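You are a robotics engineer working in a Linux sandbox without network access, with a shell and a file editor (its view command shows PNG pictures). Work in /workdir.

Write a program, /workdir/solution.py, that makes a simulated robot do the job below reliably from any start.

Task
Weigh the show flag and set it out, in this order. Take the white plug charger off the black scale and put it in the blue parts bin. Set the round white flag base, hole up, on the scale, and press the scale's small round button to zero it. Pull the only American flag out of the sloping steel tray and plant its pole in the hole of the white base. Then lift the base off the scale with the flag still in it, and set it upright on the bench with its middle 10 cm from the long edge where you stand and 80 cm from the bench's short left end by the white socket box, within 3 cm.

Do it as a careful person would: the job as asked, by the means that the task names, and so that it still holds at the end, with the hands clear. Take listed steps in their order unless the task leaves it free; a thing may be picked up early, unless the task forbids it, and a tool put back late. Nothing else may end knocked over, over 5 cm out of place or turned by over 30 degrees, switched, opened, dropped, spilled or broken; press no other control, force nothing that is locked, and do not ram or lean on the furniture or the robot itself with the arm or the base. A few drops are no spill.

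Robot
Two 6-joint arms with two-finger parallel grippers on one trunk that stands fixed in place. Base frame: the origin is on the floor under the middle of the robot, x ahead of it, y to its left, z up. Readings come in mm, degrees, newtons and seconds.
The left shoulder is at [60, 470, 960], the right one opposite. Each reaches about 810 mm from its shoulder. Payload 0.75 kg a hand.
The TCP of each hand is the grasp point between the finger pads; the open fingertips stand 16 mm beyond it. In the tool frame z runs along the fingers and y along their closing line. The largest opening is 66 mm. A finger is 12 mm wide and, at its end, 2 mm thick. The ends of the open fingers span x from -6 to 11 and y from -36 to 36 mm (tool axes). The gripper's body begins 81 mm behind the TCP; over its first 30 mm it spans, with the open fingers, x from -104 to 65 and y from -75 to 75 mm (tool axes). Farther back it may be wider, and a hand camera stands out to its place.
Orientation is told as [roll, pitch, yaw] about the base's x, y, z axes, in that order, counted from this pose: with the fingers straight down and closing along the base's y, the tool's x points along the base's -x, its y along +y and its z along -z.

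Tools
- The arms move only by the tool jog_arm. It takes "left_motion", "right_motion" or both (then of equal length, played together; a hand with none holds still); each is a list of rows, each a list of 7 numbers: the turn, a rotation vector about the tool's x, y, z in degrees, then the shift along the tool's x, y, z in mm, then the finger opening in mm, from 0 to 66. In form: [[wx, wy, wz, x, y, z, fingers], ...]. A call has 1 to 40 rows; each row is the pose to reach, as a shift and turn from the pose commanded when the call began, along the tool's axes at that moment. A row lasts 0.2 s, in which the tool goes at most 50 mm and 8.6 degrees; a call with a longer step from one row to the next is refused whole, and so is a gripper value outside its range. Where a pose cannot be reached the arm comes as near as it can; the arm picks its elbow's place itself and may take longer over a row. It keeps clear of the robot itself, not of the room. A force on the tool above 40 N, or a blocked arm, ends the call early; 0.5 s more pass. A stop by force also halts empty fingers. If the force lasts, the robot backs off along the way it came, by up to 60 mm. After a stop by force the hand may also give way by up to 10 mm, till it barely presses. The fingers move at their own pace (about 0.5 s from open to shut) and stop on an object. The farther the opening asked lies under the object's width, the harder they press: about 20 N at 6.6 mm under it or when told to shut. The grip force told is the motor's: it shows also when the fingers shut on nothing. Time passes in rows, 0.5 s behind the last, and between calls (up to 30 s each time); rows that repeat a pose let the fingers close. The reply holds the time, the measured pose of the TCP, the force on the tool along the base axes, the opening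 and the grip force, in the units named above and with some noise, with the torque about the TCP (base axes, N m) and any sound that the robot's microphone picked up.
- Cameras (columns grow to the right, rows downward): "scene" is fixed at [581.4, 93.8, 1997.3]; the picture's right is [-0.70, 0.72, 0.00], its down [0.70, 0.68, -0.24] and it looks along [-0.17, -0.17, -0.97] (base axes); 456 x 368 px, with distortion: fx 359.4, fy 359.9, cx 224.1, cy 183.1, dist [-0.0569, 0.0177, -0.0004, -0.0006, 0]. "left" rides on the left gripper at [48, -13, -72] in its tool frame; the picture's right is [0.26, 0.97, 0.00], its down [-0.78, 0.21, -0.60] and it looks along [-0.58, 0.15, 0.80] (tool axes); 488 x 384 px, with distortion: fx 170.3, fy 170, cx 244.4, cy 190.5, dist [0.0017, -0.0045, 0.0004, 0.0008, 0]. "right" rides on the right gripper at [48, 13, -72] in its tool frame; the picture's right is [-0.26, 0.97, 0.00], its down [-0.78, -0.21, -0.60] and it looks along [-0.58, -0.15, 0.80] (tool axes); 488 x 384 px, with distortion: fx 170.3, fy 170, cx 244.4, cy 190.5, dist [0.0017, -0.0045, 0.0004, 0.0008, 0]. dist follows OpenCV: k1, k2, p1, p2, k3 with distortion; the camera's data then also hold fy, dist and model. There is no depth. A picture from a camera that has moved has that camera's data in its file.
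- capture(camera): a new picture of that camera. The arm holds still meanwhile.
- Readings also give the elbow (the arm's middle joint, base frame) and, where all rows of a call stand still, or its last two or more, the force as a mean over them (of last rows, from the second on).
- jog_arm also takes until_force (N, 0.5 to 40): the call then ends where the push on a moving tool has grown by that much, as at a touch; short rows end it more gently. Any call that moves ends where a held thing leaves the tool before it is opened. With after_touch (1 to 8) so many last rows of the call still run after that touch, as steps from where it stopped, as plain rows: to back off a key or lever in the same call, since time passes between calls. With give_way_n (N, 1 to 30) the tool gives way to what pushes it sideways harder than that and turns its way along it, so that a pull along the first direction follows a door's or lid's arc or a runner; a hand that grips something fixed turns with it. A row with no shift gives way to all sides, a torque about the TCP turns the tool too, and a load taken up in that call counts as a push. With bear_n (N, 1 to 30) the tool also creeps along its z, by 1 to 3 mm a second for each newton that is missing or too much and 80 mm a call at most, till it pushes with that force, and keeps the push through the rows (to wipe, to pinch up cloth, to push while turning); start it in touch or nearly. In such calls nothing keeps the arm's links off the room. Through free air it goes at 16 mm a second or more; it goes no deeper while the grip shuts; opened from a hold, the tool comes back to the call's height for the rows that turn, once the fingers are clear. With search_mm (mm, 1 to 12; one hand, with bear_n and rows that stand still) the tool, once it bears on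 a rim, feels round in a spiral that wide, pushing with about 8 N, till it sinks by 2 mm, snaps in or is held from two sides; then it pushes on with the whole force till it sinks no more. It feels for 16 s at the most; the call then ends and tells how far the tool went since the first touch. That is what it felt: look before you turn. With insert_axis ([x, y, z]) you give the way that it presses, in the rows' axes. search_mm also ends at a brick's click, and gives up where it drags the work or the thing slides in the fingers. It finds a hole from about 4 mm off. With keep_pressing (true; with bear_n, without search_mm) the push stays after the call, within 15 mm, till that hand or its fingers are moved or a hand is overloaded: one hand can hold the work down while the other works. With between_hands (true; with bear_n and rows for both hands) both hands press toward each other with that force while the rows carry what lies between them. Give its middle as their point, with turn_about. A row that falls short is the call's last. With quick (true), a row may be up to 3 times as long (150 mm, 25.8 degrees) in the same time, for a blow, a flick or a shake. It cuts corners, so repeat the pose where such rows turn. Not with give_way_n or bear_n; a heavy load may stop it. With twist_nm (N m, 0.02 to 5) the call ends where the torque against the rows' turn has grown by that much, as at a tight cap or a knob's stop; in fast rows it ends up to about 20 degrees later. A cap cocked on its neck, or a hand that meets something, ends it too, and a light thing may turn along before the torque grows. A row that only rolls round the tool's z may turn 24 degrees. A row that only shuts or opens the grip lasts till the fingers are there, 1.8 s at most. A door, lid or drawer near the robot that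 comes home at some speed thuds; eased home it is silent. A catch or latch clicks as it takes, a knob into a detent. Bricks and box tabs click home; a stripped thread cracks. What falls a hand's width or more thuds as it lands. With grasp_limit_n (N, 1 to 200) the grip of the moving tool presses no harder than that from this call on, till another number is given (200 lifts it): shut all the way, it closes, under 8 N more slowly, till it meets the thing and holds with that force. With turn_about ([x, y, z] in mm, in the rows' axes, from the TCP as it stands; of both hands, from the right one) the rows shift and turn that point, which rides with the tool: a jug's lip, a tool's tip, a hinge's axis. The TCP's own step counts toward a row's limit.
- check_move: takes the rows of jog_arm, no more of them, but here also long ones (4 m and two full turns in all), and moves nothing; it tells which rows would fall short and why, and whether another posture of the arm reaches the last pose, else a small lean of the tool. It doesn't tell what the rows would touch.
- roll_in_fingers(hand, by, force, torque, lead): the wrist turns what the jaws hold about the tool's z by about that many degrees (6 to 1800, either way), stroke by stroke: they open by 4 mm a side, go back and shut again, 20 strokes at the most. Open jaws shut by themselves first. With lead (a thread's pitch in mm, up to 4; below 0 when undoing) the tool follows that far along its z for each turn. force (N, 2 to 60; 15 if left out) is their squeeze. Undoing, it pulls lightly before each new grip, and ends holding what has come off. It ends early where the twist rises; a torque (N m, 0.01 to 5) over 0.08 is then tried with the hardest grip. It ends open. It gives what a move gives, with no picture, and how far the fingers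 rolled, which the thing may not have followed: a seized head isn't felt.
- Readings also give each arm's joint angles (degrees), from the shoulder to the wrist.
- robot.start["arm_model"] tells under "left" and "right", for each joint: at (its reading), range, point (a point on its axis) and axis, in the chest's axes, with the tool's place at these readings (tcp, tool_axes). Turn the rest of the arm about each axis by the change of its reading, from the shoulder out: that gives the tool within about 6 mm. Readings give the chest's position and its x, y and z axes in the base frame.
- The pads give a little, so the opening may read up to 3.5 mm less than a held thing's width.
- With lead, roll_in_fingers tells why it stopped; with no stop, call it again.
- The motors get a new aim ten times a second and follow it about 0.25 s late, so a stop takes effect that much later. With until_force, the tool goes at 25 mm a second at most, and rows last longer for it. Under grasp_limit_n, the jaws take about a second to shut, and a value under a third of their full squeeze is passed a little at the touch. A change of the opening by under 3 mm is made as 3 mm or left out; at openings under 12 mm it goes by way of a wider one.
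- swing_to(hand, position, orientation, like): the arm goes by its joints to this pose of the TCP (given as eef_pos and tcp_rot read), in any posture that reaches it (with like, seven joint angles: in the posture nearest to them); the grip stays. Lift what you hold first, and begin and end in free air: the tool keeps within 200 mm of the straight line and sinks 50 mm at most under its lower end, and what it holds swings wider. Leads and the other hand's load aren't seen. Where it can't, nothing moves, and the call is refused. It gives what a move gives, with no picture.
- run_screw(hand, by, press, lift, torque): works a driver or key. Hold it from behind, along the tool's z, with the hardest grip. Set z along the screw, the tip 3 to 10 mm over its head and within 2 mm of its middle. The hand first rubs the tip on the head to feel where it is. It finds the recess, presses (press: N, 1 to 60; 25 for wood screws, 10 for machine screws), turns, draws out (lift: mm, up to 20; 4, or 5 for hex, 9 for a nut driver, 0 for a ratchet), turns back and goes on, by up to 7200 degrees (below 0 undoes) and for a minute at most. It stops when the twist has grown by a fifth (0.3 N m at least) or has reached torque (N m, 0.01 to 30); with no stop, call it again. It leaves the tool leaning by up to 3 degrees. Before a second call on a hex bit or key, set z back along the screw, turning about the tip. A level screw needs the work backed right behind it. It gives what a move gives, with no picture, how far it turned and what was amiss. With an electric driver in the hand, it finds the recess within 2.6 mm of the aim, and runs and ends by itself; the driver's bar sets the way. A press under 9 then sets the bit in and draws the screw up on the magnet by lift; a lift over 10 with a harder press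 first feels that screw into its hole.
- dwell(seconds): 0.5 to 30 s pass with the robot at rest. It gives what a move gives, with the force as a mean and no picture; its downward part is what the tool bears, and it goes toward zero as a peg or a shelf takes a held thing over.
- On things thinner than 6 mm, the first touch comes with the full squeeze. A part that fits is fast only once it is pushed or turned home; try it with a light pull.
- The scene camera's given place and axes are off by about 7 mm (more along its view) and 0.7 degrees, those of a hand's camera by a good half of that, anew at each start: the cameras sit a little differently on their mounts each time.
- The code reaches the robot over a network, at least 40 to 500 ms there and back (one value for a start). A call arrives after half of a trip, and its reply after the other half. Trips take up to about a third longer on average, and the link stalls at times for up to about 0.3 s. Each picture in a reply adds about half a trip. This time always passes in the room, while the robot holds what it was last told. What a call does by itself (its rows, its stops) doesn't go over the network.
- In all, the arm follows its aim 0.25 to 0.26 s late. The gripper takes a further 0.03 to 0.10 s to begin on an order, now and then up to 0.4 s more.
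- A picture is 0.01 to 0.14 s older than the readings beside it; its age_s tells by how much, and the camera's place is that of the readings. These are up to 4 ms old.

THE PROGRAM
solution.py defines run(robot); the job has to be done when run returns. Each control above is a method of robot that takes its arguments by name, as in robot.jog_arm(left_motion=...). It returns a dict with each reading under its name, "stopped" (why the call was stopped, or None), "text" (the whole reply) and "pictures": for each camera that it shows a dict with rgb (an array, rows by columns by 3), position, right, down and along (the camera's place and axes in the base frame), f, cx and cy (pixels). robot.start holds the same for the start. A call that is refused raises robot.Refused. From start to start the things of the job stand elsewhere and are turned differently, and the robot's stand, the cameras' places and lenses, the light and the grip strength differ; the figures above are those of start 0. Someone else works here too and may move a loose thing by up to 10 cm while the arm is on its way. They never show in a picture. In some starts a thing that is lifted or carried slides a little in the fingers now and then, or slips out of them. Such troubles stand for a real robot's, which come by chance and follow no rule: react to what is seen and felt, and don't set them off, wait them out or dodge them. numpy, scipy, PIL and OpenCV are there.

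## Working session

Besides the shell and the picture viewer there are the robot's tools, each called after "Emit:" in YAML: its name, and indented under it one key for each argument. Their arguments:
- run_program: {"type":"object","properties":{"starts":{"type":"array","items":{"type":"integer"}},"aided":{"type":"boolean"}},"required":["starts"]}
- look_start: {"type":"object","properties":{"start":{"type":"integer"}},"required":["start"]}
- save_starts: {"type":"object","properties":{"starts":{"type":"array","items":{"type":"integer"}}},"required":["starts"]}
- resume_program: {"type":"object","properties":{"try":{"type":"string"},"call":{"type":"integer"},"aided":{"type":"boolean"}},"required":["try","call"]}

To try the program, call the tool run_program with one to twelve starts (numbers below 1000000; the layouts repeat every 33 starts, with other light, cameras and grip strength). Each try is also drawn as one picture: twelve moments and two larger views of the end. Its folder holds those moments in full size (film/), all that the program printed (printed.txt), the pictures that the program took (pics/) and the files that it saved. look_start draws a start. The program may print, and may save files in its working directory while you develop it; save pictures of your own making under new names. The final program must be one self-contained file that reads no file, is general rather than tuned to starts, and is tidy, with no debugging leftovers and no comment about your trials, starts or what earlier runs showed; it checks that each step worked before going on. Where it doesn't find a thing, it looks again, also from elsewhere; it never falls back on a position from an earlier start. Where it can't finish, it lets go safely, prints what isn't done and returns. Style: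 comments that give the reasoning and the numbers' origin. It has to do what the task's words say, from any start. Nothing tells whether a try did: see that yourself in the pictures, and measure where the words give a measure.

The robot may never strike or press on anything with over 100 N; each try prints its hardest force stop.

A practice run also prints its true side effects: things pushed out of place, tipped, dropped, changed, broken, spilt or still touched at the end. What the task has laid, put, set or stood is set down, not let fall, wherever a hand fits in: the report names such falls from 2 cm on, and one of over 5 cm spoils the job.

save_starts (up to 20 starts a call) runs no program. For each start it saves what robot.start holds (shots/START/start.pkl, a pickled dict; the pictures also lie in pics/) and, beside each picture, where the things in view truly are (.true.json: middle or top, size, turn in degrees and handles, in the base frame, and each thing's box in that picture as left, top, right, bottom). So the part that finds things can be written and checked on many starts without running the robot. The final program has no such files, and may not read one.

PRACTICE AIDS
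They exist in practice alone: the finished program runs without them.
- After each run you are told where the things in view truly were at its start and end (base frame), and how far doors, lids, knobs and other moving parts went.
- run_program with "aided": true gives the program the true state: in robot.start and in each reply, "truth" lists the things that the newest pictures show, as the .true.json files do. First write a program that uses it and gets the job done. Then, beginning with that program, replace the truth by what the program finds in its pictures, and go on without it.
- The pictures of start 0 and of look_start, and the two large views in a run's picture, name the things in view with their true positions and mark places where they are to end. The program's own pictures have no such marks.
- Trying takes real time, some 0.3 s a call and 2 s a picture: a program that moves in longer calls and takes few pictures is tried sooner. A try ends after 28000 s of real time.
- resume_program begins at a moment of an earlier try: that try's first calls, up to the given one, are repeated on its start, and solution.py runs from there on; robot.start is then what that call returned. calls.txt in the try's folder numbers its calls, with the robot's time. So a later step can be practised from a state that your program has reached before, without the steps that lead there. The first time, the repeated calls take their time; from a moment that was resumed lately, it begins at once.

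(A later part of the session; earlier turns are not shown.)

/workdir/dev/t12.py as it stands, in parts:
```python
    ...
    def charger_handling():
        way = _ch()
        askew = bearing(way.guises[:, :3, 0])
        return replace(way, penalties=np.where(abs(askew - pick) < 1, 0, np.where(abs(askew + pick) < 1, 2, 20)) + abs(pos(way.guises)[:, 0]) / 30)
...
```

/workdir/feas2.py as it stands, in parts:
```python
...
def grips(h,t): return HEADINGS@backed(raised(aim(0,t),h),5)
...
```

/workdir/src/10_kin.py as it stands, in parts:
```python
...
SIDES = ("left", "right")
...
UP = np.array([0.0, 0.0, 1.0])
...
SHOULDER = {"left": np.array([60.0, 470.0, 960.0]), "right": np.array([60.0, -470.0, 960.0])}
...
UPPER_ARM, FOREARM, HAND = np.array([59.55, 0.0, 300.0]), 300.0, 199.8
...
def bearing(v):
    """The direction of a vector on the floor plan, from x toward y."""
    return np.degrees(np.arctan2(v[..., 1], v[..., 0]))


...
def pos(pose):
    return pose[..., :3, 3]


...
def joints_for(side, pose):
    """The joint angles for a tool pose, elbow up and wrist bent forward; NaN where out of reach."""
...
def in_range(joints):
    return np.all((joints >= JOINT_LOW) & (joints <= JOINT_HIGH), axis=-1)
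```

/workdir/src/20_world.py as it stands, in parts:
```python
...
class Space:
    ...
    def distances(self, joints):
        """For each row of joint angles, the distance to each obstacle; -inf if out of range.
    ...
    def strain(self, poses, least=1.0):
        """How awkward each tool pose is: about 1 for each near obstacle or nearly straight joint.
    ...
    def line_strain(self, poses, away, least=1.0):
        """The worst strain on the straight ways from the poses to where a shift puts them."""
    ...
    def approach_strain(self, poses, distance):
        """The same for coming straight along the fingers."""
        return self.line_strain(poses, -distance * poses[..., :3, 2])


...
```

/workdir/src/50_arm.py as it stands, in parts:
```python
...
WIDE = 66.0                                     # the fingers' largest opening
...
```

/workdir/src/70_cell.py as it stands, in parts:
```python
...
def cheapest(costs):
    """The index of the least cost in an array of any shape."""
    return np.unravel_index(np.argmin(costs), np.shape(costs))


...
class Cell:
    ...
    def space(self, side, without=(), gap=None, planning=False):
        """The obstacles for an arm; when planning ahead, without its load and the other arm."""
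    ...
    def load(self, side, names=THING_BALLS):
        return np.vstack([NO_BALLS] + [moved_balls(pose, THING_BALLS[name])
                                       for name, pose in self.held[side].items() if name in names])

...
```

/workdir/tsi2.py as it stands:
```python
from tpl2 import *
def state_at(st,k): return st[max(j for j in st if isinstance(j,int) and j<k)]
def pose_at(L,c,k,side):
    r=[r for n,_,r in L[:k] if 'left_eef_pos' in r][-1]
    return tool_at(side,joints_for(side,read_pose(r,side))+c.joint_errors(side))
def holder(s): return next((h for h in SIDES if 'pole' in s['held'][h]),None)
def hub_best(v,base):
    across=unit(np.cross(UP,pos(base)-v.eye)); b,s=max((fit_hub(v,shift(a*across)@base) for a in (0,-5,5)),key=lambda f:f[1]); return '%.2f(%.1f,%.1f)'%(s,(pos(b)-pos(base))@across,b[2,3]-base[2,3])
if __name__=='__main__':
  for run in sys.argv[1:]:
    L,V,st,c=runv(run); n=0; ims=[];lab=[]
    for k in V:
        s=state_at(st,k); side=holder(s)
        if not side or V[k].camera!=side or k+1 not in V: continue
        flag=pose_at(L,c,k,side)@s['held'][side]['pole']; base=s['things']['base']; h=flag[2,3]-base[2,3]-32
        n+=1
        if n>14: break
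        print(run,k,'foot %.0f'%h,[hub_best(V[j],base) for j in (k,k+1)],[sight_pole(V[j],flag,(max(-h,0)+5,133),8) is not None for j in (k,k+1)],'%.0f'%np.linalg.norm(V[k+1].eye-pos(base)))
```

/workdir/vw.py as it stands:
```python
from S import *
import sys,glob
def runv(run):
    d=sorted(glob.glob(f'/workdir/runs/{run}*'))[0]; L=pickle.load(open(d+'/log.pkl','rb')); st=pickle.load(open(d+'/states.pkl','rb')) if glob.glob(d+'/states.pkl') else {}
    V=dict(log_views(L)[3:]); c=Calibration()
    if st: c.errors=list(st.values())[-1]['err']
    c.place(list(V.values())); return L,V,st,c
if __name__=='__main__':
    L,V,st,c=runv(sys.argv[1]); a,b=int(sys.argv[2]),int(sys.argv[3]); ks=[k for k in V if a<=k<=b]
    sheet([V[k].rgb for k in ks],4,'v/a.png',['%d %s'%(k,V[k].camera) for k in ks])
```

```bash
cd /workdir && export OMP_NUM_THREADS=1 && cat tfeas.py && cat tmoved.py | head -40 && cat > tfar3.py <<'E'
from tfeas import *
st=pickle.load(open('runs/054_start314/states.pkl','rb')); k=max(k for k in st if isinstance(k,int)); s=st[k]
job=base_job; job.bench=s['bench']; job.things=dict(s['things']); job.daring=0; job.setbacks=0
way=charger_handling(); P=job.things['charger']; print(pos(P),bearing(P[:3,0]))
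for side in SIDES:
    sp=job.space(side,('charger',),WIDE,True)
    T=(P@way.guises)[:,None]@way.grips; J=joints_for(side,T); ok=in_range(J); D=sp.distances(J)
    cl=D.min(-1); b=cheapest(-cl)
    print('  ',side,'in range',ok.sum(),'best clearance %.1f'%cl[b],'obstacle',np.argmin(D[b]),J[b].round(),T[b][:3,2].round(2), 'strain',np.isfinite(sp.strain(T)).sum(), np.isfinite(sp.line_strain(T,30*UP)).sum(), np.isfinite(sp.approach_strain(T,55)).sum())
    for g,r in zip(*np.nonzero(ok)):
        print('     ',bearing(way.guises[g][:3,0]).round(),pos(way.guises[g])[0],r,J[g,r].round(),D[g,r].min().round(1),np.argmin(D[g,r]))
print([n for n in job.things])
E
python tfar3.py
```

```text
from toff import *
import time
base_job=job_at('031_start30',59)
def sim_bring(job,way,dest):
    out=[]
    for hop in range(4):
        plan=job.plan_transfer(way,dest)
        if False:
            side,tool,pull=job.plan_drag(way); job.relocate(way.names[0],shift(pull)@job.things[way.names[0]]); out.append('DRAG %s %s t%.0f'%(side[0],pull[:2].round(),np.degrees(np.arccos(-tool[2,2])))); continue
        side,chosen,place=plan
        guises=job.things[way.names[0]]@way.guises
        ct=job.site_strain(side,chosen,guises,30,True)[:,0]+way.penalties
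        cs=job.setting_costs(side,chosen,place)[:,0]; P=place.poses[np.argmin(cs)]
        g=guises[np.argmin(ct)]; old=job.things[way.names[0]]
        for n in way.names: job.things[n]=P@inverse(g)@job.things[n]
        out.append('%s%.0f+%.0f%s'%(side[0],ct.min(),cs.min(),'' if place.final else '*' if P[2,3]<800 else '^'))
        if place.final: return ' '.join(out)
    raise Setback('loop')
def moved(job,name,rng,scale_ok):
    for _ in range(200):
        a=rng.uniform(0,360); d=rng.uniform(40,100); P=shift([d*np.cos(np.radians(a)),d*np.sin(np.radians(a)),0])@job.things[name]
        q=pos(inverse(job.bench)@P)
        if name=='charger':
            if (np.abs(apply(inverse(job.things['scale']),[pos(P)])[0,:2]-[18,0])<[65,58]).all(): return P
        elif q[0]>45 and job.crowding(P[None],(name,))[0]<np.exp(-8/20): return P
    return job.things[name]
def trial(s,seed):
    rng=np.random.default_rng(seed*100+s); job=base_job; o=layout(s); off=shift([*rng.normal(0,5,2),0]) if seed else np.eye(4)
    o={k:off@v for k,v in o.items()}
    job.bench=o.pop('bench'); fl=o.pop('flag'); job.things=o; job.note_flag(fl); job.setbacks=0; job.daring=0
    if seed>1:
        for n in ('charger','base'): job.things[n]=moved(job,n,rng,True)
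    res=[]
    try:
        res.append(sim_bring(job,charger_handling(),job.bin_places())); del job.things['charger']
        res.append(sim_bring(job,base_handling(False),job.pan_places()))
        pl=[job.planting_strain(sd,job.things['base']@pole_grips(LOW_GRIP)).min() for sd in ('right','left')]
        res.append('plant %.0f/%.0f'%tuple(pl))
        if not np.isfinite(pl).any(): raise Setback('plant')
        job.note_flag(raised(shift(pos(job.things['base'])),7)@turn('z',rng.uniform(0,360)))
        res.append(sim_bring(job,base_handling(True),job.goal_places()))
    except Setback as e: res.append('FAIL '+str(e))
    return res
if __name__=='__main__':
    for s in eval(sys.argv[1]):
        for seed in eval(sys.argv[2]):
            t=time.time(); print(s,seed,' | '.join(trial(s,seed)),'%.0fs'%(time.time()-t),flush=True)
from tsi2 import *
import glob,os
def moved(run,names=('parts bin','kitchen scale pan')):
    L=pickle.load(open(f'runs/{run}/log.pkl','rb')); last={}
    for k,(n,a,r) in enumerate(L):
        T=tdict(r)
        for nm in names:
            if nm in T:
                p=np.array(T[nm].get('centre',T[nm].get('top')))
                if nm in last and np.linalg.norm(p-last[nm][1])>1.5: print(run,nm,'between',last[nm][0],k,last[nm][1],p)
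                last[nm]=(k,p)
if __name__=='__main__':
    for pat in sys.argv[1:]:
        for d in sorted(glob.glob('runs/'+pat)): moved(os.path.basename(d))
[647.56  -3.64 808.  ] 95.45327544757517
   left in range 0 best clearance -inf obstacle 0 [-39.  nan  nan  nan  nan  nan] [-0.  0. -1.] strain 0 0 0
   right in range 0 best clearance -inf obstacle 0 [38. nan nan nan nan nan] [-0.  0. -1.] strain 0 0 0
['scale', 'charger', 'base', 'bin', 'pole', 'cloth']
```

```bash
cd /workdir; grep -l "has been moved\|look_for" runs/*/printed.txt | wc -l; ls runs | wc -l
```

```text
67
166
```

```bash
cd /workdir && export OMP_NUM_THREADS=1 && cat >> tfar3.py <<'E'
T=(P@way.guises)[:,None]@way.grips
for side in SIDES:
    w=np.linalg.norm(pos(T)-HAND*T[...,:3,2]-SHOULDER[side],axis=-1); b=cheapest(w); print(side,w.min(),b,joints_for(side,T[b]),T[b])
print(way.guises.shape,way.grips.shape)
E
python tfar3.py; grep -n "def charger_handling" -A14 src/80_move.py; cat toff.py
```

```text
[647.56  -3.64 808.  ] 95.45327544757517
   left in range 0 best clearance -inf obstacle 0 [-39.  nan  nan  nan  nan  nan] [-0.  0. -1.] strain 0 0 0
   right in range 0 best clearance -inf obstacle 0 [38. nan nan nan nan nan] [-0.  0. -1.] strain 0 0 0
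['scale', 'charger', 'base', 'bin', 'pole', 'cloth']
left 584.4395089644532 (np.int64(26), np.int64(22)) [-37.4   65.62  41.79 -13.61  18.19  15.91] [[ -0.42   0.68   0.6  644.57]
 [  0.39   0.74  -0.55   4.54]
 [ -0.82   0.    -0.57 825.29]
 [  0.     0.     0.     1.  ]]
right 587.9612761368373 (np.int64(22), np.int64(10)) [ 33.73  66.91  39.15  39.29  25.89 -47.98] [[ -0.34  -0.8    0.49 646.18]
 [ -0.46   0.6    0.66 -12.25]
 [ -0.82   0.    -0.57 825.29]
 [  0.     0.     0.     1.  ]]
(27, 4, 4) (24, 4, 4)
22:def charger_handling():
23-    """Across its body, from either end; if the reach needs it, a little off its middle or askew.
24-
25-    Askew it either turns square in the fingers, or is held by two corners, which lie 51 mm apart.
26-    Up to 42 degrees the fingers stay clear of its prongs.
27-    """
28-    azimuth, tilt, roll = combos([0, 180], [0, 12, 24, 35, 45, 55], [0, 180])
29-    askew, along = combos([0, -10, 10, -20, 20, -31, 31, -42, 42], [0, -6, 6])
30-    guises = shift(np.c_[along, 0 * along, 0 * along]) @ turn("z", askew)
31-    return Handling(("charger",), backed(raised(aim(azimuth, tilt, roll), 15), 4), guises,
32-                    np.minimum(askew ** 2 / 100, 3 + abs(askew) / 20) + abs(along) / 30, (CHARGER_WIDTH, 51), 10, False)
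33-
34-
35-def base_handling(with_flag):
36-    """By its hub, as the disc is wider than the hand opens. Past a flag the hand has to lean far.
from tsi2 import *
class FakeRobot:
    class Refused(Exception): pass
    def __init__(s,r,p): s.start=r; s.p=p
    def capture(s,camera): return dict(pictures=s.p)
def job_at(run,key):
    L,V,st,c=runv(run); s=st[key]
    k=key if isinstance(key,int) else [j for j in st if isinstance(j,int) and st[j] is s][0]
    r=[r for n,_,r in L[:k+1] if 'left_eef_pos' in r][-1]
    job=Job(FakeRobot(r,L[0][2]['pictures'])); job.link.calibration.errors=s['err']; job.bench=s['bench']; job.things=dict(s['things']); job.held={a:dict(b) for a,b in s['held'].items()}; vars(job).update(s['extra'])
    for sd,a in job.arms.items(): a.gap,a.command,a.command_known,a.lag_trim=s['arms'][sd]
    return job
if __name__=='__main__':
    job=job_at('031_start30',59)
    for n,p in job.things.items(): print(n,pos(p),bearing(p[:3,0]))
    print('bench',pos(job.bench))
    way=charger_handling(); dest=job.bin_places()
    guises=job.things['charger']@way.guises
    for side in SIDES:
        print(side,'take',(job.site_strain(side,way,guises,30,True)+way.penalties[:,None]).min(0).reshape(2,6,2).round(1).tolist())
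        print(side,'set',job.setting_costs(side,way,dest).min(0).reshape(2,6,2).round(1).tolist())
    print(len(job.free_spots(way.names)))
    so=job.stopovers(way,dest); print(len(so.poses), np.unique(pos(so.poses),axis=0))
    for side in SIDES: print(side,job.setting_costs(side,way,so).min(0,initial=np.inf).reshape(2,6,2).round(1).tolist())
```

```bash
cd /workdir && export OMP_NUM_THREADS=1 && python - <<'E'
import pickle
s=pickle.load(open('shots/0/start.pkl','rb'))
for side in ('left','right'):
    m=s['arm_model'][side]
    print(side,[(j.get('range')) for j in (m['joints'] if 'joints' in m else m)] if not isinstance(m,dict) or 'joints' in m else m)
E
cat src/50_arm.py; cat tdisp.py
```

```text
left {'at': [59.51, 17.17, 0.0, 37.95, 0.08, 125.5, 59.45], 'range': [[-175.0, 175.0], [-104.0, 70.0], [0.0, 0.0], [2.0, 178.0], [-175.0, 175.0], [-105.0, 126.0], [-175.0, 175.0]], 'point': [[60.0, 470.0, -48.0], [60.0, 470.0, 0.0], [60.0, 470.0, 0.0], [133.8, 344.7, 269.0], [217.1, 203.3, 383.4], [258.7, 132.6, 440.6], [258.0, 133.5, 335.9]], 'axis': [[0.0, 0.0, -1.0], [0.8617, 0.5074, 0.0], [0.0, 0.0, 0.0], [0.8617, 0.5074, 0.0], [-0.4163, 0.7069, -0.5718], [0.8621, 0.5067, -0.0012], [0.0066, -0.0088, 0.9999]], 'slides': [False, False, False, False, False, False, False], 'tcp': [257.5, 134.3, 240.9], 'tool_axes': [[-1.0, 0.0011, 0.0058], [0.0012, 1.0, 0.0088], [-0.0058, 0.0088, -0.9999]]}
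right {'at': [0.02, -19.26, 0.0, 90.75, -0.1, 108.94, 0.14], 'range': [[-175.0, 175.0], [-104.0, 70.0], [0.0, 0.0], [2.0, 178.0], [-175.0, 175.0], [-105.0, 126.0], [-175.0, 175.0]], 'point': [[60.0, -470.0, -48.1], [60.0, -470.0, 0.0], [60.0, -470.0, 0.0], [17.3, -470.0, 302.9], [206.9, -470.0, 366.3], [301.7, -469.9, 398.1], [300.9, -470.1, 293.3]], 'axis': [[0.0, 0.0, 1.0], [-0.0003, 1.0, 0.0], [0.0, 0.0, 0.0], [-0.0003, 1.0, 0.0], [0.9483, 0.0003, 0.3174], [0.0002, 1.0, -0.0016], [-0.0075, -0.0016, -1.0]], 'slides': [False, False, False, False, False, False, False], 'tcp': [300.3, -470.2, 198.3], 'tool_axes': [[-1.0, 0.0035, 0.0067], [0.0035, 1.0, -0.0016], [-0.0067, -0.0016, -1.0]]}
# ---------------------------------------------------------------------------------------------
# Driving one arm
# ---------------------------------------------------------------------------------------------

WIDE = 66.0                                     # the fingers' largest opening
FAST, GENTLE, SLOW = 40.0, 22.0, 7.0            # top speeds in mm per row; jog_arm allows 50


class Arm:
    """Moves an arm along planned joint angles in spite of its sag and friction.

    All poses and angles that pass in and out are true ones; only the rows sent are the motors'.
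    """

    def __init__(self, side, link):
        self.side, self.link = side, link
        self.gap = min(self.width, WIDE)                    # as last ordered
        self.command = read_pose(link.reply, side)          # rows count from here
        self.command_known = False
        self.lag_trim = np.zeros((2, 6))

    @property
    def errors(self):
        return self.link.calibration.joint_errors(self.side)

    @property
    def told_joints(self):
        """From the told pose, which is finer than the told angles, unless that is ambiguous."""
        rough = read_joints(self.link.reply, self.side)
        fine = joints_for(self.side, read_pose(self.link.reply, self.side))
        return fine if np.abs(fine - rough).max() < 4 else rough

    @property
    def joints(self):
        return self.told_joints + self.errors

    @property
    def pose(self):
        return tool_at(self.side, self.joints)

    @property
    def width(self):
        return self.link.reply[self.side + "_finger_gap"]

    @property
    def is_empty(self):
        """On nothing the fingers read as ordered; shut on the flag's pole, 1.5 mm more at least."""
        return self.width < self.gap + 0.9

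    def lag_band(self, joints):
        """How far each joint rests from its command after turning forward, and after turning back.

        Measured by stepping each joint to and fro. The shoulder's figure grows with the arm's
        overhang; lag_trim holds what the moves of this run add to the figures.
        """
        elbow, wrist, _ = links(self.side, joints)
        overhang = sum(np.linalg.norm((point - SHOULDER[self.side])[:2]) for point in (elbow, wrist)) / 2
        band = np.array([[-0.17, 0.4, 0.15, -0.2, -0.2, -0.3],
                         [0.17, 0.83 + 0.0041 * overhang, 0.95, 0.2, 0.4, 0.3]]) + self.lag_trim
        return band[0], np.maximum(band[1], band[0])

    def sync(self):
        """At the start and after a stop the command is unknown: orders the present pose outright."""
        if self.command_known:
            return
        joints = self.told_joints
        joints = joints - np.mean(self.lag_band(joints), 0)
        self.command = tool_at(self.side, joints)
        angles = Rotation.from_matrix((self.command @ aim(0, 0))[:3, :3]).as_euler("xyz", degrees=True)
        self.link.call("swing_to", hand=self.side, position=pos(self.command).tolist(), orientation=angles.tolist(),
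                       like=np.insert(joints * SENSE[self.side], 2, 0).tolist())
        self.command_known = True

    def send(self, commands, **options):
        """Plays commanded poses as rows, with more rows put in where a step would be too long."""
        poses = [self.command]
        for pose in commands:
            step = inverse(poses[-1]) @ pose
            count = int(max(np.linalg.norm(pos(step)) / 48, np.linalg.norm(turn_of(step)) / 8.2)) + 1
            poses.extend(blend(poses[-1], pose, np.arange(1, count + 1) / count))
        for first in range(1, len(poses), 40):
            steps = inverse(self.command) @ np.array(poses[first:first + 40])
            rows = np.c_[turn_of(steps), pos(steps), np.full(len(steps), self.gap)]
            reply = self.link.call("jog_arm", **{self.side + "_motion": rows.tolist()}, **options)
            self.command = self.command @ steps[-1]
            trouble = next((words for words in reply if "out of reach" in words or "leant" in words), reply["stopped"])
            if trouble:
                self.command_known = False
                raise Setback(f"{self.side} arm: {trouble}")

    def follow(self, leg, speed, learn=False):
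        """Goes from where the arm is along a leg of joint angles.

        With the elbow under some 45 degrees, friction alone can read as 40 N and stop the arm.
        Each new try then gets it a degree or two farther.
        """
        for tries in itertools.count(1):
            try:
                return self._play(leg, speed, learn)
            except Setback as stop:
                if tries == 6 or "force" not in str(stop) or self.joints[2] > 50:
                    raise
                leg = leg[np.argmin(np.linalg.norm((leg[:-1] - self.joints) * JOINT_LEVER, axis=1)):]

    def _play(self, leg, speed, learn):
        """Sends a leg as rows that ease in and out, and that lead each joint by its lag."""
        self.sync()
        leg = np.vstack([self.joints, leg[1:]]) - self.errors
        tools = tool_at(self.side, leg)
        steps = inverse(tools[:-1]) @ tools[1:]
        travel = np.max([np.linalg.norm(pos(steps), axis=1), 6 * np.linalg.norm(turn_of(steps), axis=1),
                         4 * np.abs(np.diff(leg, axis=0)).max(1)], 0)
        travel *= np.interp(leg[1:, 2], [36, 55], [2.2, 1])     # stretched, friction reads as a large force
        along = np.r_[0, np.cumsum(travel + 1e-6)]
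        count = int(max(1.6 * along[-1] / speed, np.sqrt(along[-1] / 2))) + 1
        marks = along[-1] * (1 - np.cos(np.pi * np.arange(count + 1) / count)) / 2
        wanted = np.array([np.interp(marks, along, angles) for angles in leg.T]).T
        # A joint that turns round stands still until its command has crossed the band of lag, so
        # the command crosses it within the first tenth of a degree.
        lag = np.nan_to_num(leg[0] - joints_for(self.side, self.command))
        commands = []
        for before, joints in zip(wanted, wanted[1:]):
            low, high = self.lag_band(joints)
            change = joints - before
            lag = np.where(change > 0, np.maximum(lag - 20 * change, np.minimum(low, lag + 20 * change)),
                           np.minimum(lag - 20 * change, np.maximum(high, lag + 20 * change)))
            commands.append(joints - lag)
        self.send(tool_at(self.side, np.array(commands)))
        if learn:
            at_edge = np.abs(np.array([low, high]) - lag) < 0.02
            gain = np.array([0.5, 0.6, 0.6, 0.2, 0.4, 0.2])     # the roll joints read noisily
            self.lag_trim = np.clip(self.lag_trim + at_edge * gain * (self.told_joints - wanted[-1]), -1, 1)

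    def glide(self, pose, speed=SLOW, learn=False):
        """Takes the tool straight to a pose."""
        leg = joints_for(self.side, blend(self.pose, pose, np.linspace(0, 1, 25)))
        if not np.isfinite(leg).all() or np.abs(np.diff(leg, axis=0)).max() > 25:
            raise Setback(f"the {self.side} arm has no straight way to {pos(pose).round()}")
        self.follow(leg, speed, learn)

    def settle(self, pose, within=1.5, speed=SLOW):
        """The same, and corrects what the readings then show to be missing."""
        for _ in range(4):
            self.glide(pose, speed, learn=True)
            if np.linalg.norm(pos(self.pose) - pos(pose)) < within:
                break

    def rest(self):
        """Takes the lead off the joints. With it, friction lets them creep on by some mm in ten seconds."""
        self.sync()
        joints = self.told_joints
        self.send([tool_at(self.side, joints - np.mean(self.lag_band(joints), 0))])

    def press(self, force, back):
        """Pushes straight down till something clicks or it bears with a force, then rises by back."""
        self.sync()
        down, clicks = -UP @ self.command[:3, :3], self.link.clicks
        try:
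            for _ in range(6):
                if self.link.clicks == clicks:
                    self.send([self.command] * 2, bear_n=force, insert_axis=down.tolist())
            self.send([raised(self.command, back * k / 4) for k in range(1, 5)])
        finally:
            self.command_known = False      # the robot has shifted it to make the force

    def fingers(self, gap, **options):
        self.sync()
        self.gap = float(np.clip(gap, 0, WIDE))
        self.send([self.command], **options)


class Link:
    """The calls to the robot, with its latest readings and the calibration that corrects them."""

    def __init__(self, robot):
        self.robot, self.reply, self.calibration = robot, robot.start, Calibration()
        self.clicks = 0         # how many the microphone has picked up

    def call(self, name, **arguments):
        try:
            self.reply = getattr(self.robot, name)(**arguments)
        except self.robot.Refused as refusal:
            raise Setback(f"{name} was refused: {refusal}") from None
        self.clicks += "click" in str(self.reply.get("heard"))
        return self.reply

    def view(self, camera):
        view = View(camera, self.robot.capture(camera=camera)["pictures"][camera], self.reply)
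        self.calibration.place([view])
        return view


from vw import *
import sys
for run in ('019_start2','019_start9','019_start0','019_start3'):
    L,V,st,c=runv(run); P=st['zero_scale']['things']['scale']; click=[i for i,(n,k,r) in enumerate(L) if 'click' in r.get('text','')][0]
    z=[k for k in st if isinstance(k,int)]
    out={0:[],1:[]}
    for k in V:
        v=V[k]; p,s=fit_outline(APPEARANCES['scale'],[v],P)
        if not s>=.5: p=P
        if v.sees(pos(p@shift(DISPLAY))[None])[0] and np.linalg.norm(v.eye-pos(p))<330: out[k>click].append('%d:%.2f'%(k,zero_likeness(v,p)))
    print(run,z,'\n before',' '.join(out[0]),'\n after',' '.join(out[1]))
```

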